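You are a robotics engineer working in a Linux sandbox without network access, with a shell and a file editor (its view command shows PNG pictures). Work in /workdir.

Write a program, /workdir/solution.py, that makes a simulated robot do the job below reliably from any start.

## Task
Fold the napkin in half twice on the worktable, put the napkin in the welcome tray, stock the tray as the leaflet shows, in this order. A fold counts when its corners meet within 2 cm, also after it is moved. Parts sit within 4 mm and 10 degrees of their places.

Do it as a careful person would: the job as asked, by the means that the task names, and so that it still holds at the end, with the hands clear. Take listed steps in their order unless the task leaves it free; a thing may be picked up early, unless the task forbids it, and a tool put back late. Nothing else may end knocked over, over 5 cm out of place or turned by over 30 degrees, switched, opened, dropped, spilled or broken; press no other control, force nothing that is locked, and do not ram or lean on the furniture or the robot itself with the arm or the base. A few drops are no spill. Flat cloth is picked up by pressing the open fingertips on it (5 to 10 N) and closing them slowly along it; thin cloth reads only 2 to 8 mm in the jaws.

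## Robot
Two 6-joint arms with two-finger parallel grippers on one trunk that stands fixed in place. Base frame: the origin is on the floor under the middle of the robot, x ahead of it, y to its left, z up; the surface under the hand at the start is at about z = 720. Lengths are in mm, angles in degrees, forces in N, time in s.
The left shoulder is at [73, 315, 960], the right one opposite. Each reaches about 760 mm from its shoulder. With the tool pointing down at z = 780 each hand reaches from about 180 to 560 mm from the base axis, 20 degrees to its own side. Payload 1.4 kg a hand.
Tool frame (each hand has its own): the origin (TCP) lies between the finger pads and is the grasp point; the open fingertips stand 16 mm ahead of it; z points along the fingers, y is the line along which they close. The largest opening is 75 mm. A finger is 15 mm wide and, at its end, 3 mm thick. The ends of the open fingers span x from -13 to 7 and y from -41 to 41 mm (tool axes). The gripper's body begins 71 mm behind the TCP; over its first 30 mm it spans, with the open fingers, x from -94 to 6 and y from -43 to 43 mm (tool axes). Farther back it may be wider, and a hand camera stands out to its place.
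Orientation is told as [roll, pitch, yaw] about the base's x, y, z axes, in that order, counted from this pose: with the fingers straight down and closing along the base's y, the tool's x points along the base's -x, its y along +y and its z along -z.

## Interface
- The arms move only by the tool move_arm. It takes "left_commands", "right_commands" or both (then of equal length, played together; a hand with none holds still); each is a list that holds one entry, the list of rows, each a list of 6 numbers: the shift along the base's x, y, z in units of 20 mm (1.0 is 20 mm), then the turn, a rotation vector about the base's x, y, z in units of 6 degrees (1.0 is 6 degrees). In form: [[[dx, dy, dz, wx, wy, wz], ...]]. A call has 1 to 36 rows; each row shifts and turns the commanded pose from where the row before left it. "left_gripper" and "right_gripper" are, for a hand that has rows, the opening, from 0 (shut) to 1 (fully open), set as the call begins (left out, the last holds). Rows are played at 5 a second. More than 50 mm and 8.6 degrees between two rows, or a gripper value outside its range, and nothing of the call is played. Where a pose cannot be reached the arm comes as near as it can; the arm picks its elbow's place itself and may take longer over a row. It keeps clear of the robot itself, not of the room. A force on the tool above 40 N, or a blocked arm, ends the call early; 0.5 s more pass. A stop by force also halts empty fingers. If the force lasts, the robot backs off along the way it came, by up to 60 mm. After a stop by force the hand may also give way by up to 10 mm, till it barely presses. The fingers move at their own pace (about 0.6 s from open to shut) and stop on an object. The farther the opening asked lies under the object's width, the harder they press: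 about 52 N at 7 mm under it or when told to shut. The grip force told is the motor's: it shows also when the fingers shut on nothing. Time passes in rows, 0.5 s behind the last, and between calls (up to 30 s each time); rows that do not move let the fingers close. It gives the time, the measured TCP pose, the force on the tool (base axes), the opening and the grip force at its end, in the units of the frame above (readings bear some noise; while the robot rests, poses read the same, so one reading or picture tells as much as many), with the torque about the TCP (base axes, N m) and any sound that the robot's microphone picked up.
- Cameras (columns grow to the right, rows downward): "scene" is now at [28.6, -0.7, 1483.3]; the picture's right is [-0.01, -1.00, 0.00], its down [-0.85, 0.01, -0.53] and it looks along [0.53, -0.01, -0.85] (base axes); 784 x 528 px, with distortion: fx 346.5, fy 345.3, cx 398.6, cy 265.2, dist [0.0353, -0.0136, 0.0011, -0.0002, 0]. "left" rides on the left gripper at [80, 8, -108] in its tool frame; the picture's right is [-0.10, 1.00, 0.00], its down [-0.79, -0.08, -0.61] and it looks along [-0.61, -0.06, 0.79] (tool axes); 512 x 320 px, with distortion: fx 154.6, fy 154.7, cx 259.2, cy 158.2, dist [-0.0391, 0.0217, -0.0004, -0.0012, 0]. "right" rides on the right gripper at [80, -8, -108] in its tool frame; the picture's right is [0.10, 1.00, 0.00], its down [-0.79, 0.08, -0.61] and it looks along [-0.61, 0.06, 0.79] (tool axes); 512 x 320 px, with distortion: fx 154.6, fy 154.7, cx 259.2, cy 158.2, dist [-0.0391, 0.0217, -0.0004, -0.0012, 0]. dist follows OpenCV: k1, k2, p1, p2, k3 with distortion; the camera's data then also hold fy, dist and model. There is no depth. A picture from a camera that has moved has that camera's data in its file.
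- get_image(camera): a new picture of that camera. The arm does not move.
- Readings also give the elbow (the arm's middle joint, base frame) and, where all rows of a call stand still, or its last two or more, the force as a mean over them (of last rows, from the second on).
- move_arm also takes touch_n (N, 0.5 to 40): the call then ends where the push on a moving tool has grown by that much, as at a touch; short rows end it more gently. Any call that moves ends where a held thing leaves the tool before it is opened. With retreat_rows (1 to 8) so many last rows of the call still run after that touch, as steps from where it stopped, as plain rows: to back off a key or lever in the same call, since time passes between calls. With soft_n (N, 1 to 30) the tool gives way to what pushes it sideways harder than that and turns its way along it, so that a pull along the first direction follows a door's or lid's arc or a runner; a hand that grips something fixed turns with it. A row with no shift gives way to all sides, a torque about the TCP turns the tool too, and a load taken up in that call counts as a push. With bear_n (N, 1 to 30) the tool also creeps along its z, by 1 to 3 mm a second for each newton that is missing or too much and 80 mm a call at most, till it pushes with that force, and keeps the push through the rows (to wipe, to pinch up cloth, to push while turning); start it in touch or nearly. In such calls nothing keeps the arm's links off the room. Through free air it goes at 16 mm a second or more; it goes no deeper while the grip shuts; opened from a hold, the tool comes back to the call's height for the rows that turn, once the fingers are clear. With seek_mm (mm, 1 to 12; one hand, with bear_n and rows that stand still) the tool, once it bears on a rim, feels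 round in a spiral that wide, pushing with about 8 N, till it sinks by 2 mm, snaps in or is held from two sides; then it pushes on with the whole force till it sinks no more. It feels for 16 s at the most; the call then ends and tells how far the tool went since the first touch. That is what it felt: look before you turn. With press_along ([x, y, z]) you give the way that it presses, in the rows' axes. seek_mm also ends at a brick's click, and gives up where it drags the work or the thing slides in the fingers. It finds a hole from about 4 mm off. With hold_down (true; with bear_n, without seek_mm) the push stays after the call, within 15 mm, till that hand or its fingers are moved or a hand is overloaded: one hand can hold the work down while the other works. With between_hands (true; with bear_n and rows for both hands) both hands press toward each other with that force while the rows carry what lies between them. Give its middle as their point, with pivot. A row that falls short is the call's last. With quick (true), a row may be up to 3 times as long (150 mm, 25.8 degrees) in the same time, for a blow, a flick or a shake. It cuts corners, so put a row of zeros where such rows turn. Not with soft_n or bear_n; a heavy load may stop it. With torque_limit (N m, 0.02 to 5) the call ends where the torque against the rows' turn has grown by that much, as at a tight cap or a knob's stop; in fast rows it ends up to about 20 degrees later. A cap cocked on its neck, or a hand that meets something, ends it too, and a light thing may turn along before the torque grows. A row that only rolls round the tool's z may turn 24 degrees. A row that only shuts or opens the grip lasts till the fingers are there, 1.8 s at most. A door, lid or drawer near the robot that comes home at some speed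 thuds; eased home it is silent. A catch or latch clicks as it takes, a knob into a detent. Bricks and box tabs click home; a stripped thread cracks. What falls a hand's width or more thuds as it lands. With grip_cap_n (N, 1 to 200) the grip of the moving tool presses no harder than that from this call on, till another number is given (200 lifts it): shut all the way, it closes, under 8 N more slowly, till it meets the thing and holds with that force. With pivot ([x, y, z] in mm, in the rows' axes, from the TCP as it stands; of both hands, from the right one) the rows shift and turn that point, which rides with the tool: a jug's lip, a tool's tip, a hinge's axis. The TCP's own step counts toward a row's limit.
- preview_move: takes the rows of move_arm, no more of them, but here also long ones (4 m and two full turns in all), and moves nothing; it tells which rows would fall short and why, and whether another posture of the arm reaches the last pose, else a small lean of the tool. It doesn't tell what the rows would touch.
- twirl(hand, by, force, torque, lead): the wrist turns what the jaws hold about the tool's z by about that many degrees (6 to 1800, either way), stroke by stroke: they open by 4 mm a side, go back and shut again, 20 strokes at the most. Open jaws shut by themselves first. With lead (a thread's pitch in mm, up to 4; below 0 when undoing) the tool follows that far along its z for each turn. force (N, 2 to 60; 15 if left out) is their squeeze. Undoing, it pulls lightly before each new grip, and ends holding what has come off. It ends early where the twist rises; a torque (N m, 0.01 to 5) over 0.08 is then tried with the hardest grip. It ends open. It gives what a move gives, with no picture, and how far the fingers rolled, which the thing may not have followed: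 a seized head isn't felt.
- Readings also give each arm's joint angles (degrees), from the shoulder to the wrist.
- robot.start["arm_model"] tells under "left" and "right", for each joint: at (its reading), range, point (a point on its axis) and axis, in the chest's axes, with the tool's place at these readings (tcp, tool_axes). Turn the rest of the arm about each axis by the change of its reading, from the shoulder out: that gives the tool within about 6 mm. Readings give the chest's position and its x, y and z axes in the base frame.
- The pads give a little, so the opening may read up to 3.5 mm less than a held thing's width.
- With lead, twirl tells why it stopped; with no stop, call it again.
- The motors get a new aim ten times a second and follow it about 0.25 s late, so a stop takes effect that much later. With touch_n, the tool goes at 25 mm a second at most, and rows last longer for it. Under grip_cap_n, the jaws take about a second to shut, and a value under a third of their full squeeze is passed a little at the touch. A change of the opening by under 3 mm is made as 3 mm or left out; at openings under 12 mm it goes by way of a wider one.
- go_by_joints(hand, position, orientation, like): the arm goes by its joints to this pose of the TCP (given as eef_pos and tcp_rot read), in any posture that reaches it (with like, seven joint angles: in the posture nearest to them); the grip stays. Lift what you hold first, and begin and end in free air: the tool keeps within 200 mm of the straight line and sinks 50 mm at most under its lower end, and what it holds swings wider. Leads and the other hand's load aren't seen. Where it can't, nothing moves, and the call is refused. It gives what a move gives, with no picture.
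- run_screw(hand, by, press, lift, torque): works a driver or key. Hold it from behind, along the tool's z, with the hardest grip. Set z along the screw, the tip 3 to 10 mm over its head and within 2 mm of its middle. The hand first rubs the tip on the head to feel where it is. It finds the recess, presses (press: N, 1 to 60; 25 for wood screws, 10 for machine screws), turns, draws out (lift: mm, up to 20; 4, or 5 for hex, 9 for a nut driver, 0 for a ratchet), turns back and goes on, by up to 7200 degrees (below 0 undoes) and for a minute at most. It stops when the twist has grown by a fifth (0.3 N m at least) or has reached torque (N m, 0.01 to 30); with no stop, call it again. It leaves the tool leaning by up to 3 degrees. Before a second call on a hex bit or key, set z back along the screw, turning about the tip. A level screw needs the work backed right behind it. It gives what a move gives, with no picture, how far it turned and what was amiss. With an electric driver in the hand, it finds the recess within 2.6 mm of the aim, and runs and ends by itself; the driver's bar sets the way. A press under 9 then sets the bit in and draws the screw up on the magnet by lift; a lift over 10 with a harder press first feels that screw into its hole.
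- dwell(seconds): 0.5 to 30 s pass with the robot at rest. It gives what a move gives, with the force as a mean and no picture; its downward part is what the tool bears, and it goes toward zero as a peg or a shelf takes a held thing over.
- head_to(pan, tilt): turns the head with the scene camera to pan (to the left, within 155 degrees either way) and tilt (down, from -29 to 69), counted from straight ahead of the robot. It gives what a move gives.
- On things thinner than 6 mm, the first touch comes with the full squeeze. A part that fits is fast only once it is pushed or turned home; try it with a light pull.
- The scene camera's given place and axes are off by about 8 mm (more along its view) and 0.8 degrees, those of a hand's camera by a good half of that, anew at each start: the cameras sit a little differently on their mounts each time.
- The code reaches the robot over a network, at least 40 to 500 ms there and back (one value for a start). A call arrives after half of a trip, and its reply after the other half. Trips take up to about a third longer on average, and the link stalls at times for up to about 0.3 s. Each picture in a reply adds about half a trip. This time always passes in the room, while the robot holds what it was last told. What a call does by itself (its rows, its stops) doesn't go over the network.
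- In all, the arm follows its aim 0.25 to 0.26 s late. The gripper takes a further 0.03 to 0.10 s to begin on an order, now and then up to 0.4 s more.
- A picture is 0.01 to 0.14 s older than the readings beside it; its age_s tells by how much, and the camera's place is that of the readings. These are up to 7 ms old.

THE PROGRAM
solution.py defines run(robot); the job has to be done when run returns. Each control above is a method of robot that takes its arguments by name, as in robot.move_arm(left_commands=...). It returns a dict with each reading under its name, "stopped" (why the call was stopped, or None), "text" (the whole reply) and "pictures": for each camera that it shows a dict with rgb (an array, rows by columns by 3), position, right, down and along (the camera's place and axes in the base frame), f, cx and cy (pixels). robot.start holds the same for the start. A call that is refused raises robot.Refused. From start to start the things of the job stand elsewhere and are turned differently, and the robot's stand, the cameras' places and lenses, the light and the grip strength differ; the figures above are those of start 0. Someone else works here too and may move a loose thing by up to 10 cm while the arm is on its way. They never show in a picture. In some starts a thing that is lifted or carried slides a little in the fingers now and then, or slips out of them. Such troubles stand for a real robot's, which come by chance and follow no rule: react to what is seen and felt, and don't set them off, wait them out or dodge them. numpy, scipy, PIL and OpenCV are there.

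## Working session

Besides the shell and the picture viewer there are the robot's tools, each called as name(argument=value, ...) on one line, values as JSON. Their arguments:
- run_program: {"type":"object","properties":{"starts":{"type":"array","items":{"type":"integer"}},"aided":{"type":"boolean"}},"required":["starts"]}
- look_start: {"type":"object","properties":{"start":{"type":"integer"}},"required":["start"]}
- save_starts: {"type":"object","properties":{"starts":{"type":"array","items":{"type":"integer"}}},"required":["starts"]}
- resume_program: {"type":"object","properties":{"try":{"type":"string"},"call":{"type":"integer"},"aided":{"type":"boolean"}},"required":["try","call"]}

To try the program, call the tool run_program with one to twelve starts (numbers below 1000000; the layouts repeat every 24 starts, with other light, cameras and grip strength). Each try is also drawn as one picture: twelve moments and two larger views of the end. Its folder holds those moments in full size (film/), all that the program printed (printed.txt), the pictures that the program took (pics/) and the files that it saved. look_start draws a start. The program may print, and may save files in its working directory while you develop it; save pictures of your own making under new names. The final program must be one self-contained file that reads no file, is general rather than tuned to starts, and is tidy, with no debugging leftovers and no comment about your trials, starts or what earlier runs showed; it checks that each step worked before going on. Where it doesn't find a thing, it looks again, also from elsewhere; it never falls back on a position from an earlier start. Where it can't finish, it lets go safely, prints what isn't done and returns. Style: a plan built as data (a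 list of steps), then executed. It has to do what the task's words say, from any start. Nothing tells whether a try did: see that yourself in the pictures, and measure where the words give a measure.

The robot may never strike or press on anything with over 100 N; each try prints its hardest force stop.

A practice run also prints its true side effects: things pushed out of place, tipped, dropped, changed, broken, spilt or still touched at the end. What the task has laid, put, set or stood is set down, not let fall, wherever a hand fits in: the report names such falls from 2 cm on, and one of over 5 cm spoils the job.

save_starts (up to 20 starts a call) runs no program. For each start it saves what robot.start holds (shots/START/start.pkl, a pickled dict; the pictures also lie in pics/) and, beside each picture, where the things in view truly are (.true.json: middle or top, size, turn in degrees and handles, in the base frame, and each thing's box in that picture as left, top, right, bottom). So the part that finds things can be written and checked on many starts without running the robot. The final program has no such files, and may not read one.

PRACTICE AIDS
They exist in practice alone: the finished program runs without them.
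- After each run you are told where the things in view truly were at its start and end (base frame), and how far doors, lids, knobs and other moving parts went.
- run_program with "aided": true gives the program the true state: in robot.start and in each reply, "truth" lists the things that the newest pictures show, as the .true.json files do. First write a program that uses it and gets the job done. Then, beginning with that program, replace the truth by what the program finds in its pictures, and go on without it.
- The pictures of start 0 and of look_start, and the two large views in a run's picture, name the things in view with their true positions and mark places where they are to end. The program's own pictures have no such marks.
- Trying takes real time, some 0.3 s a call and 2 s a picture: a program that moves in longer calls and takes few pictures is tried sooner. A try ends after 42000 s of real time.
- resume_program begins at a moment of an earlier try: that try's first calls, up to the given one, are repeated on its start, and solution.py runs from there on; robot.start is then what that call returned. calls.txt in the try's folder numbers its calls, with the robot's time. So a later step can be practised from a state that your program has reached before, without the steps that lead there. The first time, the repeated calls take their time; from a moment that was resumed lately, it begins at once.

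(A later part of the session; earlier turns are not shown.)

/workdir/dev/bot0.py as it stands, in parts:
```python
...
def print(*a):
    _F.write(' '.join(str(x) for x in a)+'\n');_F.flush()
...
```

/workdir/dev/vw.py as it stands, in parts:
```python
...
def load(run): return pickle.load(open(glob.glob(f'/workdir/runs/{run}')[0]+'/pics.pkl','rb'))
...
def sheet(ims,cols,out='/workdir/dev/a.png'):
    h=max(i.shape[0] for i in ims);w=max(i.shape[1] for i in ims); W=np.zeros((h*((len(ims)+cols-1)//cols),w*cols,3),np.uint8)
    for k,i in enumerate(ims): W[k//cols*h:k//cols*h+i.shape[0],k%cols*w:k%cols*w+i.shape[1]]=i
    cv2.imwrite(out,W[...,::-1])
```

```bash
cd /workdir/dev; cat src/c_arms.py
```

```text
# ---------------------------------------------------------------- the arms

FULL_OPENING = 75.0
TIP = 16.0
SHORT = 'a hand fell short of its way'
# A joint stops this far short of its command, held by friction.
SLACK = np.radians([0.33, 1.12, 0.88, 0.7, 0.56, 0.62])
# In small steps: how far it stops short after turning back, how far it slips on when it does not,
# and the scatter of both.
SLACK_BACK = np.radians([0.24, 1.04, 0.82, 0.62, 0.55, 0.55])
SLIP = np.radians([0.02, 0.03, 0.17, 0.14, 0.08, 0.15])
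SCATTER_BACK = np.radians([0.11, 0.33, 0.28, 0.2, 0.14, 0.16])
SCATTER_ON = np.radians([0.11, 0.15, 0.2, 0.2, 0.16, 0.15])
# How far a joint gives way, in radians for a newton millimetre.
GIVE = np.radians([0.72, 0.72, 0.72, 3.0, 3.2, 3.0]) / 1000
# The outlines of the two fingertips in the right hand's picture, in pixels from their apexes,
# and where such an apex is on the tool.
TIP_OUTLINES = [np.array([[-1, 4.3], [-3.2, 4.6], [-6.8, 8.1], [-17.2, 20], [-27.7, 28], [-1.1, 28], [-0.2, 20], [-0.2, 4.6]]),
                np.array([[1.3, 4.3], [-0.5, 4.6], [-1.8, 8.3], [-3.2, 12.3], [-3.6, 28], [23.3, 28], [15.3, 20], [3.1, 4.6]])]
TIP_APEXES = np.array([[8.4, -38.8, 17.8], [8.4, 38.8, 17.8]])
# Spheres (x, y, z, radius) in the tool's frame: a shut finger, and the rest of the hand with its camera.
FINGER = np.array([[x, r, z, r] for z, back, r in ((14, 2, 2), (7, -8, 2.3), (0, -14, 2.8), (-10, -22, 3.5), (-20, -29, 4.5),
                                                  (-32, -38, 6), (-46, -58, 8), (-60, -80, 11))
                   for x in np.linspace(back, 7 - r, int((7 - back) / (2 * r + 3)) + 2)])
HAND = np.array([[x, y, -87, 17] for x in (-78, -44, -10) for y in (-28, 0, 28)]
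                + [[-44, 0, -125, 40], [-66, 0, -166, 42], [-22, 0, -166, 42], [-44, 0, -205, 45]]
                + [[25, 0, -135, 12], [55, 0, -125, 12], [86, 0, -116, 21]])


def find_tip(image, outline, expected):
    """The pixel of a fingertip's apex, dark before a bright ground, and how well it matches."""
    apex = np.array([27 if outline[:, 0].mean() < 0 else 16, 4])
    shape = np.zeros((30 * 8, 44 * 8), np.uint8)
    cv2.fillPoly(shape, [np.round((outline + apex + 0.5) * 8 - 0.5).astype(np.int32)], 255)
    shape = blur(cv2.resize(shape, (44, 30), interpolation=cv2.INTER_AREA), 0.9)
    u, v = np.round(expected - apex - 14).astype(int)
    score = cv2.matchTemplate(-np.clip(image[v:v + 58, u:u + 72], 70, 160), shape, cv2.TM_CCOEFF_NORMED)
    _, top, _, at = cv2.minMaxLoc(cv2.resize(score, None, fx=10, fy=10, interpolation=cv2.INTER_CUBIC))
    return np.array([u, v]) + apex + (np.array(at) - 4.5) / 10, top


class Arm:
    """One arm: its readings, and what the pictures have taught about where it truly is."""

    def __init__(self, name, start):
        self.name, self.side = name, (1 if name == 'left' else -1)
        self.chain = Chain(start['arm_model'][name], np.array(start['chest position']))
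        self.update(start)
        self.lag = np.zeros(6)
        camera = View(start['pictures'][name])
        p, R = self.read
        self.camera = camera.placed(R.T @ (camera.p - p), R.T @ camera.R)
        self.mount = np.zeros(3)
        self.backdrops, self.tips = [], [(None, 0.0)] * 2
        self.fixes = []
        self.weights = None
        self.hold = None

    def update(self, reply):
        roll, pitch, yaw = reply[self.name + '_tcp_rot']
        self.read = np.array(reply[self.name + '_eef_pos'], float), tool(yaw, -pitch, roll)
        q = np.radians(reply[self.name + '_joint angles'])[JOINTS]
        exact = self.chain.solve(self.read, -3)
        self.q = exact if exact is not None and np.abs(exact - q).max() < 0.01 else q
        self.opening = reply[self.name + '_opening']
        self.squeeze = reply[self.name + '_finger_force']
        self.force = np.array(reply[self.name + '_contact_force'], float)

    def fit_mount(self, rgb):
        """Shifts the camera on the tool so that the open fingertips are where its pictures show them."""
        self.backdrops.append(rgb[..., 0].astype(np.float32))
        images = self.backdrops[-1], np.percentile(self.backdrops, 85, axis=0).astype(np.float32)
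        outlines = TIP_OUTLINES if self.side < 0 else [o * [-1, 1] for o in TIP_OUTLINES[::-1]]
        for i, expected in enumerate(self.camera.project(TIP_APEXES)):
            found = [find_tip(image, outlines[i], expected) for image in images]
            self.tips[i] = max(found + [self.tips[i]], key=lambda tip: tip[1])
        if self.tip_match > 0.8:
            tips = np.array([uv for uv, _ in self.tips])
            self.mount = least_squares(lambda m: np.r_[(self.camera.moved(m).project(TIP_APEXES) - tips).ravel() / 0.3, m / 5],
                                       np.zeros(3)).x
            self.weights = None

    @property
    def tip_match(self):
        return min(match for _, match in self.tips)

    def _features(self, pose):
        return np.concatenate([pose[0] / 220, pose[1][:, 2] / 0.9, pose[1][:, 0] / 2.0])

    def _plane(self, pose):
        return turn(np.radians(bearing(pose[0] - self.chain.base)) * Z)

    @staticmethod
    def _kernel(a, b):
        d = ((a[:, None] - b[None]) ** 2).sum(-1)
        parts = np.stack([np.ones_like(d), np.exp(-d / 2), np.exp(-d / 0.08)])
        spread = np.array([[6, 7, 0.8]] * 3 + [np.radians([3.5, 1.0, 0.12])] * 3)
        return np.tensordot(spread ** 2, parts, 1)

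    def _learn(self):
        """Gaussian-process regression of the true pose's offset from the read one."""
        fixes, offsets, noise = self.fixes[-80:], [], []
        for age, (read, seen, spread) in enumerate(fixes[::-1]):
            R = seen.R @ self.camera.R.T
            lever = -R @ (self.camera.p + self.mount)
            S = self._plane(read).T
            offsets.append(np.r_[S @ (seen.p + lever - read[0]), S @ turn_of(R @ read[1].T)])
            T = np.block([[S, S @ np.cross(np.eye(3), lever).T], [np.zeros((3, 3)), S]])
            stale = np.r_[[1.0] * 3, np.radians([0.15] * 3)] * min(age, 1)
            noise.append(np.diag(T @ spread @ T.T) * (1 if age else 0.3) + stale ** 2)
        self.places = np.array([self._features(read) for read, _, _ in fixes[::-1]])
        K = self._kernel(self.places, self.places)
        self.weights = np.array([np.linalg.solve(K[k] + np.diag(np.array(noise)[:, k]), np.array(offsets)[:, k])
                                 for k in range(6)])

    def _offset(self, read):
        if not self.fixes:
            return np.zeros(3), np.eye(3)
        if self.weights is None:
            self._learn()
        e = (self._kernel(self._features(read)[None], self.places)[:, 0] * self.weights).sum(1)
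        S = self._plane(read)
        return S @ e[:3], turn(S @ e[3:])

    def to_true(self, read):
        shift, spin = self._offset(read)
        return read[0] + shift, spin @ read[1]

    def to_read(self, pose):
        read = pose
        for _ in range(3):
            shift, spin = self._offset(read)
            read = pose[0] - shift, spin.T @ pose[1]
        return read

    @property
    def pose(self):
        return self.to_true(self.read)

    def joints(self, pose, margin=3.0):
        return self.chain.solve(self.to_read(pose), margin)

    def view_from(self, pose, view):
        return view.placed(pose[0] + pose[1] @ (self.camera.p + self.mount), pose[1] @ self.camera.R)

    def shape(self, q, opening):
        """Spheres that fill the hand and the arm: their middles and radii."""
        read_p, read_R, P, A = self.chain.frames(q)
        p, R = self.to_true((read_p, read_R))
        fingers = FINGER + [0, opening / 2, 0, 0]
        hand = np.vstack([fingers, fingers * [1, -1, 1, 1], HAND])
        bend = P[3] + 0.73 * turn(0.24 * A[2]) @ (P[2] - P[3])
        links = [*np.linspace(P[3], bend, 5), *np.linspace(bend, P[2], 3)[1:], *np.linspace(P[2], P[1], 4)[1:3], P[4], P[4] + 30 * unit(P[4] - P[5])]
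        return np.vstack([p + hand[:, :3] @ R.T, links]), np.r_[hand[:, 3], 45, 48, 50, 50, 60, 60, 60, 55, 55, 36, 36]

    def own_pixels(self):
        """Where the hand shows in its camera's picture."""
        camera, fingers = self.camera.moved(self.mount), FINGER + [0, self.opening / 2, 0, 0]
        mask = np.zeros(camera.rgb.shape[:2], np.uint8)
        for spheres in (fingers, fingers * [1, -1, 1, 1], HAND[:9]):
            points = spheres[:, None, :3] + spheres[:, None, 3:] * np.vstack([np.eye(3), -np.eye(3)])
            cv2.fillConvexPoly(mask, cv2.convexHull(np.round(camera.project(points.reshape(-1, 3))).astype(np.int32)), 1)
        return mask > 0

    def along_line(self, *poses):
        """The joints' track for straight moves through the poses."""
        track, a = [self.q], self.pose
        for b in poses:
            n = int(max(norm(b[0] - a[0]) / 20, angle_between(a[1], b[1]) / 6)) + 1
            for t in np.arange(1, n + 1) / n:
                q = self.joints(blend(a, b, t), 4.0 if t < 1 else 1.0)
                if q is not None:
                    track.extend(np.linspace(track[-1], q, int(np.abs(q - track[-1]).max() / 0.2) + 2)[1:])
            if q is None:
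                raise Trouble(f'the {self.name} hand cannot reach {b[0].round()}')
            a = b
        return np.array(track)

    def along_joints(self, *stops):
        """The joints' track for even turns through the given joint angles."""
        track = [self.q]
        for q in stops:
            track.extend(np.linspace(track[-1], q, int(np.abs(q - track[-1]).max() / 0.08) + 2)[1:])
        return np.array(track)

    def effort(self, track, pace):
        """For each point of a track, the rows that it takes to get there."""
        poses = [self.chain.pose(q) for q in track]
        steps = [max(norm(b[0] - a[0]) / pace, angle_between(a[1], b[1]) / min(6.0, 0.3 * pace), 1e-6)
                 for a, b in zip(poses, poses[1:])]
        return np.r_[0, np.cumsum(steps)]

    def commands(self, track, pressing, bear):
        """The joint commands that make the joints follow a track in spite of their friction, with the force `bear` on the way."""
        lead = self.lag if pressing else np.clip(self.lag - self.strain(track[0], bear), -1.35 * SLACK, 1.35 * SLACK)
        held, commands = track[0].copy(), [track[0] + self.lag]
        for q in track[1:]:
            moving = np.abs(q - held) > np.radians(0.04)
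            way = np.sign(q - held)
            lead = np.where(moving & (way * lead < 0.7 * SLACK), way * SLACK, lead)
            held = np.where(moving, q, held)
            commands.append(np.clip(q + lead + self.strain(q, bear), self.chain.low + 0.004, self.chain.high - 0.004))
        return np.array(commands)

    def strain(self, q, force):
        """How far the joint commands must lead for the tool to push with a force."""
        if force is None:
            return 0.0
        at, _, P, A = self.chain.frames(q)
        return GIVE * (np.cross(A, at - P) @ force)

    def fine_command(self, goal, stiffness):
        """The joint command for a last small correction. Only joints that do more good than harm take part."""
        p, R = self.to_read(goal)
        at, Rat, P, A = self.chain.frames(self.q)
        J = np.vstack([np.cross(A, at - P).T, A.T]) * stiffness[:, None]
        e = np.r_[p - at, turn_of(R @ Rat.T)] * stiffness
        choices = []
        for used in itertools.product((False, True), repeat=6):
            K = J * used
            step = np.linalg.solve(K.T @ K + 300 * np.eye(6), K.T @ e)
            onward = step * self.lag > 0.6 * SLACK_BACK * np.abs(step)
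            scatter = K * np.where(onward, SCATTER_ON, SCATTER_BACK)
            choices.append((norm(e - K @ step) ** 2 + 0.7 * (scatter ** 2).sum(), step, onward))
        _, step, onward = min(choices, key=lambda c: c[0])
        way = np.sign(step)
        back = way * (SLACK_BACK + 0.5 * np.clip(way * self.lag + SLACK_BACK, -0.006, 0.002))
        lead = np.where(onward, self.lag - way * np.minimum(SLIP, 0.5 * np.abs(step)), back)
        return self.q + step + np.where(step == 0, self.lag, lead)


def resampled(track, marks, at):
    return np.array([np.interp(at, marks, column) for column in track.T]).T


def rows_between(poses):
    return np.array([np.r_[(b[0] - a[0]) / 20, np.degrees(turn_of(b[1] @ a[1].T)) / 6] for a, b in zip(poses, poses[1:])])


class Body:
    """The robot: moves in true poses, and pictures with their true cameras."""

    def __init__(self, robot):
        self.robot = robot
        self.left, self.right = Arm('left', robot.start), Arm('right', robot.start)
        self.arms = (self.left, self.right)

    def call(self, control, **arguments):
        try:
            reply = getattr(self.robot, control)(**arguments)
        except self.robot.Refused as refusal:
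            raise Trouble(f'{control} was refused: {refusal}')
        if 'left_eef_pos' in reply:
            for arm in self.arms:
                arm.update(reply)
        return reply

    def picture(self, camera):
        return View(self.call('get_image', camera=camera)['pictures'][camera])

    def play(self, tracks, pace=35.0, rest=1, grips=None, push=None, bear=None, pressing=False, loaded=False, **options):
        """Plays joint tracks together, at about `pace` mm a row. Returns why they ended early, if they did.

        The forces in `push` are built up in the rows of `rest`. With `pressing` a push that the hands already exert is kept.
        `loaded` hands may be held back by what they touch.
        """
        efforts = {arm: arm.effort(track, pace) for arm, track in tracks.items()}
        n = int(np.ceil(1.2 * max(e[-1] for e in efforts.values())))
        t = np.linspace(0, 1, n + 1)
        t = np.r_[t - 0.1 * np.sin(2 * np.pi * t) * min(1, 6 / n), np.ones(rest)]
        paths = {arm: resampled(track, efforts[arm], t * efforts[arm][-1]) for arm, track in tracks.items()}
        commands = {arm: arm.commands(path, pressing, bear) for arm, path in paths.items()}
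        if push is not None:
            for arm, c in commands.items():
                c[-rest:] += np.linspace(0, 1, rest + 1)[1:, None] * arm.strain(tracks[arm][-1], push[arm])
        while True:
            rows = {arm: rows_between([arm.chain.pose(q) for q in c]) for arm, c in commands.items()}
            too_long = np.flatnonzero(np.any([(np.linalg.norm(r[:, :3], axis=1) > 2.4) | (np.linalg.norm(r[:, 3:], axis=1) > 1.4)
                                              for r in rows.values()], axis=0))
            if not len(too_long):
                break
            commands = {arm: np.insert(c, too_long + 1, (c[too_long] + c[too_long + 1]) / 2, axis=0) for arm, c in commands.items()}
        count = len(next(iter(rows.values())))
        for part in np.array_split(np.arange(count), (count + 35) // 36):
            arguments = {arm.name + '_commands': [r[part].tolist()] for arm, r in rows.items()}
            arguments.update({arm.name + '_gripper': float(np.clip(g / FULL_OPENING, 0, 1)) for arm, g in (grips or {}).items() if arm in tracks})
            reply = self.call('move_arm', **arguments, **options)
            if reply['stopped'] or 'out of reach' in reply['text']:
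                for arm in tracks:
                    arm.lag = np.zeros(6)
                return reply['stopped'] or SHORT
        for arm in tracks:
            arm.lag = commands[arm][-1] - arm.q
            if not pressing and not loaded and bear is None:
                steps = np.diff(paths[arm][max(n - 4, 0):n + 1], axis=0)
                last = steps.sum(0)
                sure = (np.abs(last) > np.radians(1.0)) & (np.abs(steps).sum(0) < 1.01 * np.abs(last))
                give = np.radians(0.3)
                middle, half = np.where(sure, np.sign(last) * SLACK, 0), np.where(sure, give, SLACK + give)
                arm.lag = np.clip(arm.lag, middle - half, middle + half)
        return None

    def follow(self, tracks, **options):
        """Plays joint tracks that have to run to about their end."""
        for _ in range(3):
            why = self.play(tracks, **options)
            if why != SHORT:
                break
            if all(norm(arm.chain.pose(track[-1])[0] - arm.read[0]) < 25 for arm, track in tracks.items()):
                return
            passed = {arm: min(np.abs(track - arm.q).max(1).argmin() + 1, len(track) - 1) for arm, track in tracks.items()}
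            tracks = {arm: arm.along_joints(*track[passed[arm]:]) for arm, track in tracks.items()}
        if why:
            raise Trouble(why)

    def move(self, ways, **options):
        """Straight moves through poses, for one arm or both."""
        self.follow({arm: arm.along_line(*poses) for arm, poses in ways.items()}, **options)

    def settle(self, goals, within=1.0, rounds=4, upright=0.5, degrees=1.5):
        """Small moves until the hands are at their goals. `upright` weighs errors in height."""
        stiffness = np.r_[1, 1, upright, [np.degrees(within / degrees)] * 3]
        for _ in range(rounds):
            errors = {arm: np.r_[goal[0] - arm.pose[0], turn_of(goal[1] @ arm.pose[1].T)] * stiffness
                      for arm, goal in goals.items()}
            commands = {arm: arm.fine_command(goals[arm], stiffness) for arm, e in errors.items()
                        if max(norm(e[:3]), norm(e[3:])) > within}
            arguments = {}
            for arm, command in commands.items():
                path = np.linspace(arm.q + arm.lag, command, 3)
                if np.abs(path[-1] - path[0]).max() > 1e-4:
                    rows = rows_between([arm.chain.pose(q) for q in path[[0, 1, 2, 2]]])
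                    arguments[arm.name + '_commands'] = [rows.tolist()]
            if not arguments:
                return
            stopped = self.call('move_arm', **arguments)['stopped']
            for arm, command in commands.items():
                arm.lag = np.zeros(6) if stopped else np.clip(command - arm.q, -2 * SLACK, 2 * SLACK)

    def grip(self, openings, rows=2, **options):
        arguments = {}
        for arm, opening in openings.items():
            arguments[arm.name + '_commands'] = [[[0.0] * 6] * rows]
            arguments[arm.name + '_gripper'] = float(np.clip(opening / FULL_OPENING, 0, 1))
        return self.call('move_arm', **arguments, **options)

    def bear_down(self, arm, force, rows, **options):
        """Lets a hand sink till it pushes with a force."""
        reply = self.call('move_arm', **{arm.name + '_commands': [[[0.0] * 6] * rows]}, bear_n=force, press_along=[0, 0, -1], **options)
        arm.lag = np.zeros(6)
        return reply

    def look(self, arm, table, covered):
        """A hand's picture with its true camera. Its match with the map teaches the arm where it is."""
        given = self.picture(arm.name)
        R = given.R @ arm.camera.R.T
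        read = given.p - R @ arm.camera.p, R
        if arm.opening > FULL_OPENING - 0.5 and len(arm.backdrops) < 16:
            arm.fit_mount(given.rgb)
        guess = arm.view_from(arm.to_true(read), given)
        settled = len(arm.fixes) > 2
        view, fit, spread = table.locate(guess, covered, not arm.fixes)
        if arm.fixes and fit < 0.6:
            view, fit, spread = max((view, fit, spread), table.locate(guess, covered, True), key=lambda match: match[1])
        close = norm(view.p - guess.p) < 25 and angle_between(view.R, guess.R) < 3
        self.last_fit = fit, view, guess, spread
        if fit > 0.62 and (close or not settled or fit > 0.8):
            arm.fixes.append((read, view, spread * (0.3 / (1.1 - fit)) ** -2))
            arm.weights = None
        return arm.view_from(arm.to_true(read), given)
```

```bash
cd /workdir/dev; ./nl.sh 095_start960 095_start962 095_start969 095_start972 095_start974 095_start980; cat hl.py | head -80 | cut -c1-220
```

```text
== 095_start960
22:.20 47:.39 67:.58 76:STOPstopped in row 1 (left hand): the held thing left  76:STOPopped stopped in row 1 (left hand): the held thing 89:.87 104:.95(290,278,280,291|4,1,4,4) 120:.99(291,288,286,291|3,2,3,4) SPREAD=T
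    157:.50 FOLD_ONCE=T(147,290,148,292|5,1,2,6) g2,2
    171:.50 SWIVEL=T(144,291,146,294|1,3,2,6) g3,3
    208:.27 FOLD_AGAIN=F(153,142,164,150|7,10,2,14) g27
    T:the hands cannot hold the napkin there 228:.21 245:.26 268:.82 286:.83 308:.86 324:.88(267,266,275,295|7,2,16,6) 338:.90(269,276,272,291|2,6,15,8) 354:.91(277,270,274,292|5,6,14,2)
== 095_start962
16:.20 38:.78 54:.77 70:.83 84:.79 102:.93(272,266,287,300|11,4,5,1) 118:.99(291,287,288,296|4,2,3,0) 132:.99(290,288,290,294|4,3,2,1) SPREAD=T
    168:.50 FOLD_ONCE=T(146,294,143,292|5,3,1,2) g1,8
    182:.49 SWIVEL=T(143,296,143,294|4,4,5,1) g2,8
    216:.28 FOLD_AGAIN=F(154,141,171,162|7,9,5,26) g41
    237:.49 260:.51 280:.86 293:.82 309:.97(283,285,292,291|4,2,0,4) SPREAD=T
    346:.51 FOLD_ONCE=T(149,290,146,298|9,2,6,4) g9,16
    360:.50 SWIVEL=T(142,292,142,303|8,4,8,3) g10,17
   
== 095_start969
27:.20 pick:cup 35:STOPtopped in row 5 (left hand): the held thing left t 35:STOPpped stopped in row 5 (left hand): the held thing  pick:cup 65:.23 87:.69 105:.92(275,277,279,288|9,7,3,1) 121:.96(282,285,286,287|8,4,4,5) 135:.98(289,287,286,291|6,1,1,3) SPREAD=T
    175:.50 FOLD_ONCE=T(145,294,142,292|5,3,1,3) g1,9
    189:.49 SWIVEL=T(142,292,140,297|4,6,2,2) g2,6
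    224:.26 FOLD_AGAIN=T(151,140,155,152|5,3,7,6) g9
    236:.26 PAT=T(152,139,155,152|5,3,6,7) g9
    252:.27 PUT_IN_TRAY=T(155,145,157,150|8,12,7,6) g10
    [252 554s 1828r] NAPKIN DONE gaps [7, 9, 7, 10, 10, 10] xy 10 z [13, 7, 7, 14]
 269:.41 292:.72 313:.79 328:.81 343:.78 363:.81 379:.79 395:.79 415:.80 429:.79 444:.79
== 095_start972
26:.20 pick:cranberry 64:.76 80:.74 T:the corners are out of reach 100:.92(273,268,292,288|5,0,14,11) 116:.97(281,287,293,286|4,1,2,6) 132:.97(282,287,292,288|3,1,3,8) SPREAD=T
    164:.51 FOLD_ONCE=T(147,293,145,296|4,1,3,6) g6,12
    178:.49 SWIVEL=T(145,291,142,295|7,3,5,3) g6,13
    233:.27 FOLD_AGAIN=F(153,143,166,149|8,9,4,12) g26
    254:.53 276:.86 290:.85 T:the corners are out of reach 311:.98(287,285,289,295|11,15,0,7) 327:.99(289,292,290,292|8,15,1,5) 341:.00(289,292,293,292|6,7,0,5) SPREAD=T
    374:.51 FOLD_ONCE=T(149,292,150,293|7,5,2,8) g9,9
    388:.49 SWIVEL=T(142,293,142,300|6,6,0,4) g9,9
    419:.26 FOLD_AGAIN=T(145,142,155,149|3,4,5,6) g11
   
== 095_start974
16:.20 T:the napkin is not in the fingers 33:.22 T:the napkin is not in the fingers 50:.22 71:.39 94:.71 116:.89(255,265,295,293|9,4,6,8) 132:.92(261,281,294,287|5,6,5,4) 148:.94(264,284,295,289|6,6,4,3) 161:.90(259,274,291,286|4,2,3,2) 178:.86 192:.94(272,289,275,293|3,6,6,4) 208:.95(283,288,276,291|1,1,1,5) 224:.98(284,292,288,291|1,0,3,4) SPREAD=T
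    258:.50 FOLD_ONCE=T(147,288,147,293|5,4,1,3) g3,5
    271:.50 SWIVEL=T(143,294,144,294|4,4,2,3) g3,5
    307:.26 FOLD_AGAIN=T(151,145,163,145|3,4,5,6) g24
    321:.27 PAT=T(156,143,160,148|3,4,4,5) g30
    336:.30 PUT_IN_TRAY=F(160,142,188,155|11,5,6,23) g46
    355:.34 377:.64 396:.84 410:.88(253,278,270,298|7,2,4,5) 424:.90(263,281,267,293|2,1,1,2) 440:.93(267,289,271,295|4,0,3,2)
== 095_start980
27:.20 pick:cranberry 68:.74 84:.76 T:the corners are out of reach 104:.89(274,264,276,291|7,8,1,8) 119:.95(283,280,284,289|5,4,1,3) 134:.99(290,288,289,291|3,2,2,3) SPREAD=T
    170:.50 FOLD_ONCE=T(148,293,144,291|6,4,1,4) g1,9
    184:.49 SWIVEL=T(142,293,141,294|0,5,1,3) g2,8
    224:.25 FOLD_AGAIN=T(154,141,150,143|2,4,4,2) g10
    238:.25 PAT=T(154,141,151,143|3,2,4,2) g10
    253:.26 PUT_IN_TRAY=T(165,142,140,152|9,9,2,4) g10
    [253 564s 1912r] NAPKIN DONE gaps [6, 6, 4, 9, 10, 6] xy 9 z [10, 7, 7, 12]
 263:STOP! stopped in row 3 (right hand): the held thing le 263:STOPstopped stopped in row 3 (right hand): the held th T:stopped in row 3 (right hand): the held thin 268:.26 285:.25 308:.34 329:.39 348:.82 364:.91(278,259,280,298|4,2,1,17) 380:.93(282,281,274,286|1,1,1,10) 396:.96(287,285,281,290|1,1,0,11) 410:.96(285,285,280,290|2,2,1,11)
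"""logging for the real flow: truth is used for the logs alone"""
from hs import *
import hs
KN={'schnapps flask':FLASK,'cranberry jam jar':CRANBERRY,'apricot jam jar':APRICOT,'little honey jar':HONEY,'pewter cup':CUP,'souvenir cow bell':BELL,'wooden heart':HEART}
OFF=np.zeros(3)
def tpart(kind,near):
    T=[t for t in STATE['truth'] or [] if KN.get(t['name']) is kind and 'centre' in t]
    return min(T,key=lambda t:norm(t['centre']+OFF-near)) if T else None
def perr(p):
    t=tpart(p.kind,p.middle)
    if not t: return '?'
    return f"{p.middle-t['centre']-OFF} tilt {np.degrees(np.arccos(clamp(p.pose[1][2,2]))):.0f}/{t['tilt']}"
def toff(kind,pocket,near):
    t=tpart(kind,near); y=truth('welcome tray')
    if not(t and y): return '?'
    T=Tray(np.array(y['centre'],float),y['yaw']); s=Tray.seat(T.rack,pocket)[0]
    return f"{np.array(t['centre'])-s-kind.height/2*Z} tilt {t['tilt']}"+(f" yaw {wrap(t['yaw']-y['yaw'],180):.0f}" if kind.slab else '')
def part_hooks(w,other=None):
    def hook(tag,*a):
        if tag=='sight':
            p,s,v=a; log('SIGHT',p.kind.name,'err',perr(s),'moved',s.middle-p.middle,f'score {s.score:.0f} fit {s.fit:.2f}'); STATE['pics'][-1].update(parts=[s],what='sight')
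        elif tag=='atpick':
            arm,pick,mv=a; STATE['mv']=mv; log('PICK',arm.name,mv.hold.kind.name,'ypl',ypl(pick.pose[1]),'w',mv.hold.width,'pad',mv.hold.pad[2],'open',pick.opening,f'cost {mv.cost:.1f}','err',arm.pose[0]-pick.pose[0],'go
        elif tag=='inhand':
            h,foot,fit,v,pose,hand=a; p=replace(h,foot=foot).part_at(pose)
            log('  inhand',f'fit {fit:.2f}','shift',foot[0]-h.foot[0],'turn',np.degrees(turn_of(foot[1]@h.foot[1].T)),'err',perr(p))
            if STATE['pics'][-1]['view'] is not v: keep(v,'glance',pose=pose)
            STATE['pics'][-1].update(parts=[p],what='inhand',hold=h,hand=hand,tool=pose)
        elif tag=='level': log('  level',a[0])
        elif tag=='rack':
            r,fit,v,b=a; log('  rack',f'fit {fit:.2f}',r[0]-w.tray.rack[0],np.degrees(turn_of(r[1]@w.tray.axes.T))); STATE['pics'][-1]['view'] is v and STATE['pics'][-1].update(rack=r,seated=dict(w.seated))
        elif tag=='off': mv=STATE['mv']; log('  OFF',a[0],'true',toff(mv.hold.kind,mv.goal.pocket,a[1].pose[0]))
        elif tag in('down','over','rim') and len(a)>1:
            f=unit(flat(-a[1][1]@a[0].camera.p)); d=a[0].pose[0]-a[1][0]; log('  '+tag.upper(),np.array([d@f,d@np.cross(Z,f),d[2]]),'F',a[0].force)
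        elif tag=='set': log('  SET',a[0].hold.part_at(a[0].pose).pose[0]-a[1][0],'F',a[0].force)
        elif tag=='kept': log('  KEPT',round(angle_between(a[0].foot[1],a[1].foot[1])),a[1].foot[0]-a[0].foot[0])
        elif tag=='inpocket':
            s,seat,v,pocket=a; keep(v,'glance',what='seated',parts=[s],seat=seat,pocket=pocket,hand=w.right.own_pixels(),seated=dict(w.seated)); R=seat[1].T@s.pose[1]
            log('INPOCKET',s.kind.name,sits_in(s,seat),s.pose[0]-seat[0],f'tilt {np.degrees(np.arccos(clamp(R[2,2]))):.0f} yaw {wrap(bearing(R[:,0]),180):.0f} fit {s.fit:.2f} score {s.score:.0f} true',toff(s.kind,pocket,
        elif tag=='seated': log('SEATED',a[0].name); dump()
        elif tag=='final': p,k=a; log('FINAL',p.kind.name,f'{p.fit:.2f} {p.score:.0f}',toff(p.kind,k,p.middle))
        elif tag=='trouble': log('TROUBLE',a[0],[l.split('in ')[-1] for l in traceback.format_exc().split('\n') if 'File' in l][-4:]); dump()
        elif other: other(tag,*a)
    sol.HOOK=hook
_obs=Worker.observe
def obs(s):
    t0=time.process_time(); _obs(s); T=[t for t in STATE['truth'] or [] if t['name']=='worktable']
    if T: OFF[:2]=(s.table.low+s.table.high)/2-T[0]['top'][:2]
    y=truth('welcome tray'); STATE['pics'][-1].update(parts=list(map(replace,s.loose)),cloth=s.cloth,tray=s.tray)
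    bad=[f'{p.kind.name[:5]} {p.score:.0f} {perr(p)}' for p in s.loose if p.score<SURE or not tpart(p.kind,p.middle) or norm(p.middle-tpart(p.kind,p.middle)['centre']-OFF)>8] if y else [f'{p.kind.name[:5]} {p.score:.0f} 
    log(f'OBSERVE cpu {time.process_time()-t0:.1f}',*([ 'tray',(s.tray.centre-y['centre']-OFF)[:2],round(wrap(s.tray.yaw-y['yaw']),1),y['centre'][:2],y['yaw']] if y else []),*bad)
Worker.observe=obs
hs.nap=lambda *a:None
def store(w,name):
    r=w.body.robot; w.body.robot=w.body.last=None; pickle.dump((w.__dict__,OFF),open(name+'.pkl','wb')); w.body.robot=r; log('SAVED',name,'after call',STATE['n'])
def restored(cls,robot,path):
    w=cls.__new__(cls); w.__dict__,OFF[:]=pickle.load(open(path,'rb')); w.body.robot=robot; return w
Kind.__reduce__=lambda k:(kind_named,(k.name,))
def kind_named(n): return [k for k in KN.values() if k.name==n][0]

def nap_state():
    t=truth('napkin')
    if not t or 'own_corners' not in t: return '?'
    oc=OC(); xy=max(norm((a-b)[:2]) for a in oc for b in oc)
    return f"gaps {gaps()} xy {xy:.0f} z {(oc[:,2]-720).round().astype(int).tolist()}"
def nap_hooks(w):
    def hook(tag,*a):
        if tag=='plan':
            STATE['P']=a[0]; [p for p in STATE['pics'] if p['tag']=='scene'][-1].update(pinches=list(a[0].values())); log('PLAN',w.handlings,[(x.name[0],p.point.round(),round(p.yaw),p.lean) for x,p in a[0].items()])
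        elif tag=='note': log('NOTE',a[0])
        elif tag=='stripes': STATE['stripes']=a
        elif tag=='miss':
            when,arm,pinch,miss=a; amp,patch,v=STATE['stripes']; keep(v,'stripes',what=when,patch=patch,miss=miss,pose=arm.pose,pinch=pinch,opening=arm.opening); d=nib_of(arm.pose)-pinch.point
            log(f'  MISS {when} {arm.name} op {pinch.opening} {miss:.1f} amp {amp:.2f} believed {d@heading(pinch.yaw+90):.1f} along {d@heading(pinch.yaw):.1f} z {d[2]:.1f} roll {np.degrees(arm.pose[1][2,1]):.1f}')
        elif tag in('shut','lifted') and any(p.exact for p in STATE.get('P',{}).values()): log('  ',tag,*[f'{x.name[0]} open {x.opening}' for x in STATE['P']])
        elif tag=='did':
            STATE['pics'][-1].update(what=a[0].work.__name__,ok=a[1]); log('DID',a[0].work.__name__,a[1],nap_state()); dump()
    return hook
_see=ClothWork.see_cloth
def see_cloth(s):
```

```bash
cd /workdir/dev; grep -E "OBSERVE|NOTE" ../runs/095_start976/log.txt | cut -c1-170 | awk '{k=$0; sub(/^\[[^]]*\] /,"",k); sub(/cpu [0-9.]+/,"",k); n=split(k,a,"] "); if (a[n-1] a[n] != last) print; last=a[n-1] a[n]}' | head -30; cat t125.py; cat t124.py | head -30; ls -la ../runs/095_start976/pics.pkl
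```

```text
[4 6s 39r] OBSERVE cpu 7.1 tray [ 1.1 -1.5] 0.1 [483.0, -405.0] 104.0
[187 422s 1318r] NOTE ('snap', [0.6, 2.9])
[217 481s 1590r] OBSERVE cpu 1.3 tray [ 1.1 -1.5] 0.1 [483.0, -405.0] 104.0
[231 509s 1651r] NOTE ('drag', -76, 1.0, 20, -80)
[247 555s 1854r] OBSERVE cpu 2.0 tray [  1.4 -57.1] 0.2 [492.0, -498.0] 90.0
[260 580s 1915r] OBSERVE cpu 1.2 tray [  1.3 -57.1] 0.1 [492.0, -499.0] 90.0
[278 628s 2172r] OBSERVE cpu 1.2 tray [  0.5 -57.3] 0.1 [494.0, -498.0] 90.0
from vw import *
ims=[]
for a in sys.argv[1:]:
    r,k=a.split(':'); P=load(r)
    for n in map(int,k.split(',')):
        p=[p for p in P if p['tag']=='scene' and p['n']==n][-1]
        c=p['cloth'].middle; im=top(p,c,185,1.0,723,f"{r[-3:]} {p['n']} {p['cloth'].area/NAPKIN**2:.2f} {tr(p,'napkin')['lies_open']}")
        f=lambda k:(int((c[1]+185-k[1])),int((c[0]+185-k[0])))
        for q in p.get('pinches',[]):
            y=heading(q.yaw+90)*q.opening/2; cv2.line(im,f(q.point-y),f(q.point+y),(0,160,0),2)
        for g in p.get('grips',[]): cv2.circle(im,f(g),5,(0,0,0),1)
        ims.append(im)
sheet(ims,4)
from vw import *
ims=[]
for a in sys.argv[1:]:
    r,k=a.split(':'); i,j=map(int,k.split('-'))
    S=[p for p in load(r) if p.get('seen') and p.get('pinches')][i:j]
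    for p in S:
        c=p['cloth'].middle; im=top(p,c,210,1.7,723,f"{r[-3:]} {p['n']} {p['cloth'].area/NAPKIN**2:.2f}")
        f=lambda k:(int((c[1]+210-k[1])/1.7),int((c[0]+210-k[0])/1.7))
        for q in p.get('pinches',[]):
            y=heading(q.yaw+90)*q.opening/2; cv2.line(im,f(q.point-y),f(q.point+y),(0,160,0),2)
        for g in p['grips']: cv2.circle(im,f(g),5,(0,0,0),1)
        ims.append(im)
sheet(ims,6)
-rw-r--r-- 1 agent agent 85728791 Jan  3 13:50 ../runs/095_start976/pics.pkl
```

```bash
cd /workdir/dev; cat vw.py | head -40; cat > t150.py <<'E'
from vw import *
P=load('095_start976')
S=[p for p in P if p['tag']=='scene' and 228<=p['n']<=280]
print([(p['n']) for p in S])
ims=[]
for p in S:
    if p['n'] in (231,247,260,278):
        im=p['view'].rgb[150:480,330:784].copy(); ims.append(cv2.resize(im,None,fx=1.5,fy=1.5))
sheet(ims[:4],2)
E
python t150.py; sed -n 1,200p src/k_hands.py | cut -c1-200
```

```text
import sys,pickle,glob; sys.path.insert(0,'/workdir/dev')
from sol import *
def load(run): return pickle.load(open(glob.glob(f'/workdir/runs/{run}')[0]+'/pics.pkl','rb'))
def tr(p,name):
    T=[t for t in p['truth'] or [] if t['name']==name and 'centre' in t]; return T[0] if T else None
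def top(p,c,half=200,res=1.0,z=722,label='',mark=True):
    s=np.arange(half,-half,-res); x,y=np.meshgrid(c[0]+s,c[1]+s,indexing='ij'); v=p['view']
    P=np.stack([x,y,np.full(x.shape,z)],-1); uv=v.project(P)
    im=cv2.remap(v.rgb,uv[...,0].astype('f4'),uv[...,1].astype('f4'),cv2.INTER_CUBIC)
    t=tr(p,'napkin')
    if t and mark:
        for i,k in enumerate(t['own_corners']):
            k=v.p+(np.array(k)-v.p)*(z-v.p[2])/(k[2]-v.p[2]); q=(int((c[1]+half-k[1])/res),int((c[0]+half-k[0])/res))
            cv2.circle(im,q,3,(0,0,255),-1); cv2.putText(im,str(i),(q[0]+5,q[1]),0,.5,(0,0,255),1)
    cv2.putText(im,label,(3,14),0,.5,(0,90,0),2); return im
def sheet(ims,cols,out='/workdir/dev/a.png'):
    h=max(i.shape[0] for i in ims);w=max(i.shape[1] for i in ims); W=np.zeros((h*((len(ims)+cols-1)//cols),w*cols,3),np.uint8)
    for k,i in enumerate(ims): W[k//cols*h:k//cols*h+i.shape[0],k%cols*w:k%cols*w+i.shape[1]]=i
    cv2.imwrite(out,W[...,::-1])
[231, 247, 248, 260, 278, 279]
# ---------------------------------------------------------------- moving about

# The point of the shut fingers that touches the table.
NIB = np.array([5.0, 0.0, 13.0])
TRAVEL_Z = 880.0
ARM_GAP = 24.0
HEAD_POSES = [(0, 58), (0, 53), (-8, 60), (8, 60)]


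def nib_of(pose):
    return pose[0] + pose[1] @ NIB


def by_nib(point, R):
    return point - R @ NIB, R


class Worker:
    """The robot at its table: pictures, and ways through the room."""

    def __init__(self, robot):
        self.body = Body(robot)
        self.left, self.right = self.arms = self.body.arms
        self.head = self.table = self.tray = self.board = self.leaflet = self.cloth = None
        self.wanted, self.loose, self.seated, self.kept_free = [], [], {}, []

    @property
    def parts(self):
        return self.loose + [Part(kind, Tray.seat(self.tray.rack, pocket)) for pocket, kind in self.seated.items()]

    def things(self, but=None):
        return [solid for thing in [self.tray, self.board, self.leaflet] + self.parts if thing is not but for solid in thing.solids()]

    def solids(self, but=None):
        return furniture(self.table) + self.things(but) if self.tray else []

    def floor(self, points):
        return np.maximum(self.board.floor(points), self.tray.floor(points))

    def covered(self, eye):
        """The cells of the map that the large things hide from a point."""
        return grow(hidden(eye, self.table, [self.tray.hull] + self.board.solids() + self.leaflet.solids()), 3)

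    def other(self, arm):
        return self.right if arm is self.left else self.left

    def room(self, arm, q, opening):
        """How far an arm is from the things around it, and all of it but the fingers from the table."""
        middles, radii = arm.shape(q, opening)
        return min(clearance((middles, radii), self.solids()), (middles[:, 2] - radii)[2 * len(FINGER):].min() - TABLE_Z)

    def leaned(self, arm, point, R, margin=7.0, least=-30, room=-1e3, opening=30.0):
        """The pose with the nib at a point, leaned outward from `R` as little as reach and room allow."""
        axis = np.cross(unit(flat(point) - arm.chain.base), Z)
        for lean in sorted(range(least, 90, 5), key=abs):
            pose = by_nib(point, turn(np.radians(lean) * axis) @ R)
            q = arm.joints(pose, margin=margin)
            if q is not None and (room < 0 or self.room(arm, q, opening) > room):
                return pose
        raise Trouble(f'the {arm.name} hand cannot reach {point.round()}')

    @staticmethod
    def gap(poses, opening):
        """How far hands at these poses are from each other."""
        shapes = [arm.shape(arm.joints(pose, margin=1), opening) for arm, pose in poses.items()]
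        return gap_between(*shapes) if len(shapes) > 1 else np.inf

    def raised(self, arm, pose, by):
        for margin, room in ((5.0, 10.0), (3.0, -1e3)):
            with contextlib.suppress(Trouble):
                return self.leaned(arm, nib_of(pose) + by * Z, pose[1], margin, room=room)
        q = arm.joints(pose, -5)
        return arm.to_true(arm.chain.pose(arm.chain.nearest(arm.to_read(shifted(pose, by * Z)), arm.q if q is None else q)))

    def tracks_apart(self, tracks):
        """Whether the arms keep clear of each other when they follow these tracks together."""
        shapes = []
        for arm in self.arms:
            track = tracks.get(arm, np.array([arm.q, arm.q]))
            marks = arm.effort(track, 40)
            shapes.append([arm.shape(q, arm.opening) for q in resampled(track, marks, np.linspace(0, marks[-1], 16))])
        gaps = [gap_between(*two) for two in zip(*shapes)]
        return min(gaps) > min(ARM_GAP + 12, gaps[0], gaps[-1]) - 4

    def way_over(self, arm, goal, aside):
        """A joint track to a pose, over everything that stands on the table, that comes in from `aside` mm to the arm's side."""
        ends = [arm.pose, goal] + [self.leaned(arm, nib_of(goal) + aside * arm.side * Y, goal[1], 3.0)] * (aside > 0)
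        for extra in (0, 40, 80, 130, 180):
            start, end, *beside = [self.raised(arm, pose, max(TRAVEL_Z + extra - nib_of(pose)[2], 0)) for pose in ends]
            over = arm.along_joints(*[arm.joints(pose, margin=1) for pose in (start, *beside, end)])
            if min(clearance(arm.shape(q, FULL_OPENING), self.solids()) for q in over[min(2, len(over) - 1)::2]) > 12:
                break
        down = [arm.joints(blend(end, goal, t), margin=1) for t in (0.5, 1)]
        return arm.along_joints(*over[1:], *[q for q in down if q is not None])

    def part_hands(self):
        """Moves the hands apart, one at a time, where they block each other."""
        for arm, attempt in itertools.product(self.arms, range(3)):
            other, moves = self.other(arm), []
            for way in map(unit, itertools.product((-1, 0, 1), (0, arm.side), (0, 1))):
                pose = shifted(arm.pose, 35 * way)
                q = arm.joints(pose)
                if q is not None and way.any() and clearance(arm.shape(q, arm.opening), self.solids()) > 3:
                    moves.append((gap_between(arm.shape(q, arm.opening), other.shape(other.q, other.opening)), q))
            for _, q in sorted(moves, key=lambda move: -move[0])[:5]:
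                if not self.body.play({arm: arm.along_joints(q)}, pace=15):
                    break

    def travel(self, goals, grips=None):
        try:
            self.go_over(goals, grips)
        except Trouble:
            self.part_hands()
            self.go_over(goals, grips)

    def go_over(self, goals, grips):
        """Takes hands to poses by their joints."""
        low = [arm for arm in goals if nib_of(arm.pose)[2] < TRAVEL_Z - 15]
        if low:
            self.body.move({arm: [self.raised(arm, arm.pose, TRAVEL_Z - nib_of(arm.pose)[2])] for arm in low}, rest=0)
        for aside in (0, 80, 160):
            tracks = {arm: self.way_over(arm, goal, aside) for arm, goal in goals.items()}
            if self.tracks_apart(tracks):
                return self.body.follow(tracks, pace=40, grips=grips)
            for a, b in itertools.permutations(goals, 2):
                if self.tracks_apart({a: tracks[a]}) and self.tracks_apart({a: tracks[a][[-1, -1]], b: tracks[b]}):
                    for arm in (a, b):
                        self.body.follow({arm: tracks[arm]}, pace=40, grips=grips)
                    return None
        self.body.move({arm: [self.leaned(arm, nib_of(arm.pose) + 120 * arm.side * Y, arm.pose[1], 3.0)] for arm in goals})
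        self.body.follow({arm: self.way_over(arm, goal, 160) for arm, goal in goals.items()}, pace=40, grips=grips)

    @staticmethod
    def parking(*arms):
        """The goals that take hands out of the head's view of the table."""
        goals = {arm: (np.array([150, arm.side * 555, 1000.0]), tool(arm.side * 70, 10)) for arm in arms}
        return {arm: goal for arm, goal in goals.items() if norm(goal[0] - arm.pose[0]) > 40}

    def park(self):
        if self.parking(*self.arms):
            self.travel(self.parking(*self.arms))

    def overview(self):
        return self.body.picture('scene').placed(self.head.p, self.head.R)

    def look(self, arm):
        return self.body.look(arm, self.table, self.covered(arm.view_from(arm.pose, arm.camera).p))

    def glance(self, arm):
        """A hand's picture as seen from where the hand is believed to be."""
        return arm.view_from(arm.pose, self.body.picture(arm.name))

    def survey(self, *kinds):
        """Maps the table, finds the things on it, and lets the arms learn where they truly are."""
        self.wanted = list(kinds)
        self.park()
        for (pan, tilt), slack in itertools.product(HEAD_POSES, (80, 50, 120)):
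            try:
                self.body.call('head_to', pan=pan, tilt=tilt)
                self.head, middle = level_on_table(self.body.picture('scene'), slack)
                self.table = TableMap(middle)
                self.table.add(self.head, self.table.known)
                self.find_large_things(self.head)
                break
            except Trouble as trouble:
                complaint = trouble
        else:
            raise complaint
        self.table.known &= ~self.covered(self.head.p)
        self.observe()
        middle = self.cloth.middle if self.cloth else np.r_[self.table.low[0] + 200, 0, 0]
        for back, aside, heights, yaw in ((90, 135, [900], 25), (40, 135, [890], -10), (100, 125, [800, 840, 890], -20)):
            goals = {}
            for arm, z in itertools.product(self.arms, heights):
                if arm not in goals or self.room(arm, arm.joints(goals[arm]), FULL_OPENING) < 25:
                    goals[arm] = self.leaned(arm, at_height(middle + [-back, arm.side * aside, 0], z), tool(-arm.side * yaw))
            self.travel(goals)
            for arm in self.arms:
                self.look(arm)

    def find_large_things(self, view):
        behind = np.any([np.zeros(view.rgb.shape[:2], bool)] + [part.pixels(view) for part in self.parts], axis=0)
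        leaflet = Leaflet.find(Votes(view, self.table), self.table, self.leaflet, behind)
        votes = Votes(view, self.table, ignored=silhouette(view, leaflet.solids()))
        self.leaflet, self.board, self.tray = leaflet, Board.find(votes, self.table, self.board, behind), Tray.find(votes, self.table, self.tray, behind)

    def observe(self):
        """Parks the hands and brings what is known of the things up to date with a head picture."""
        self.park()
        view = self.overview()
        self.find_large_things(view)
        self.table.add(view, self.covered(view.p))
        self.cloth = self.cloth_in(view)
        ignored = grow(silhouette(view, self.leaflet.solids()), 1)
        for part in self.parts[len(self.loose):]:
            ignored |= grow(part.pixels(view), 1)
        if self.cloth:
            ignored |= grow(cv2.fillPoly(np.zeros(ignored.shape, np.uint8), [np.round(view.project(self.cloth.outline)).astype(np.int32)], 1), 2)
        felt, known = grow(silhouette(view, self.board.solids()), 1), self.loose
        for mask in (ignored | silhouette(view, [self.tray.hull]), ignored):
```

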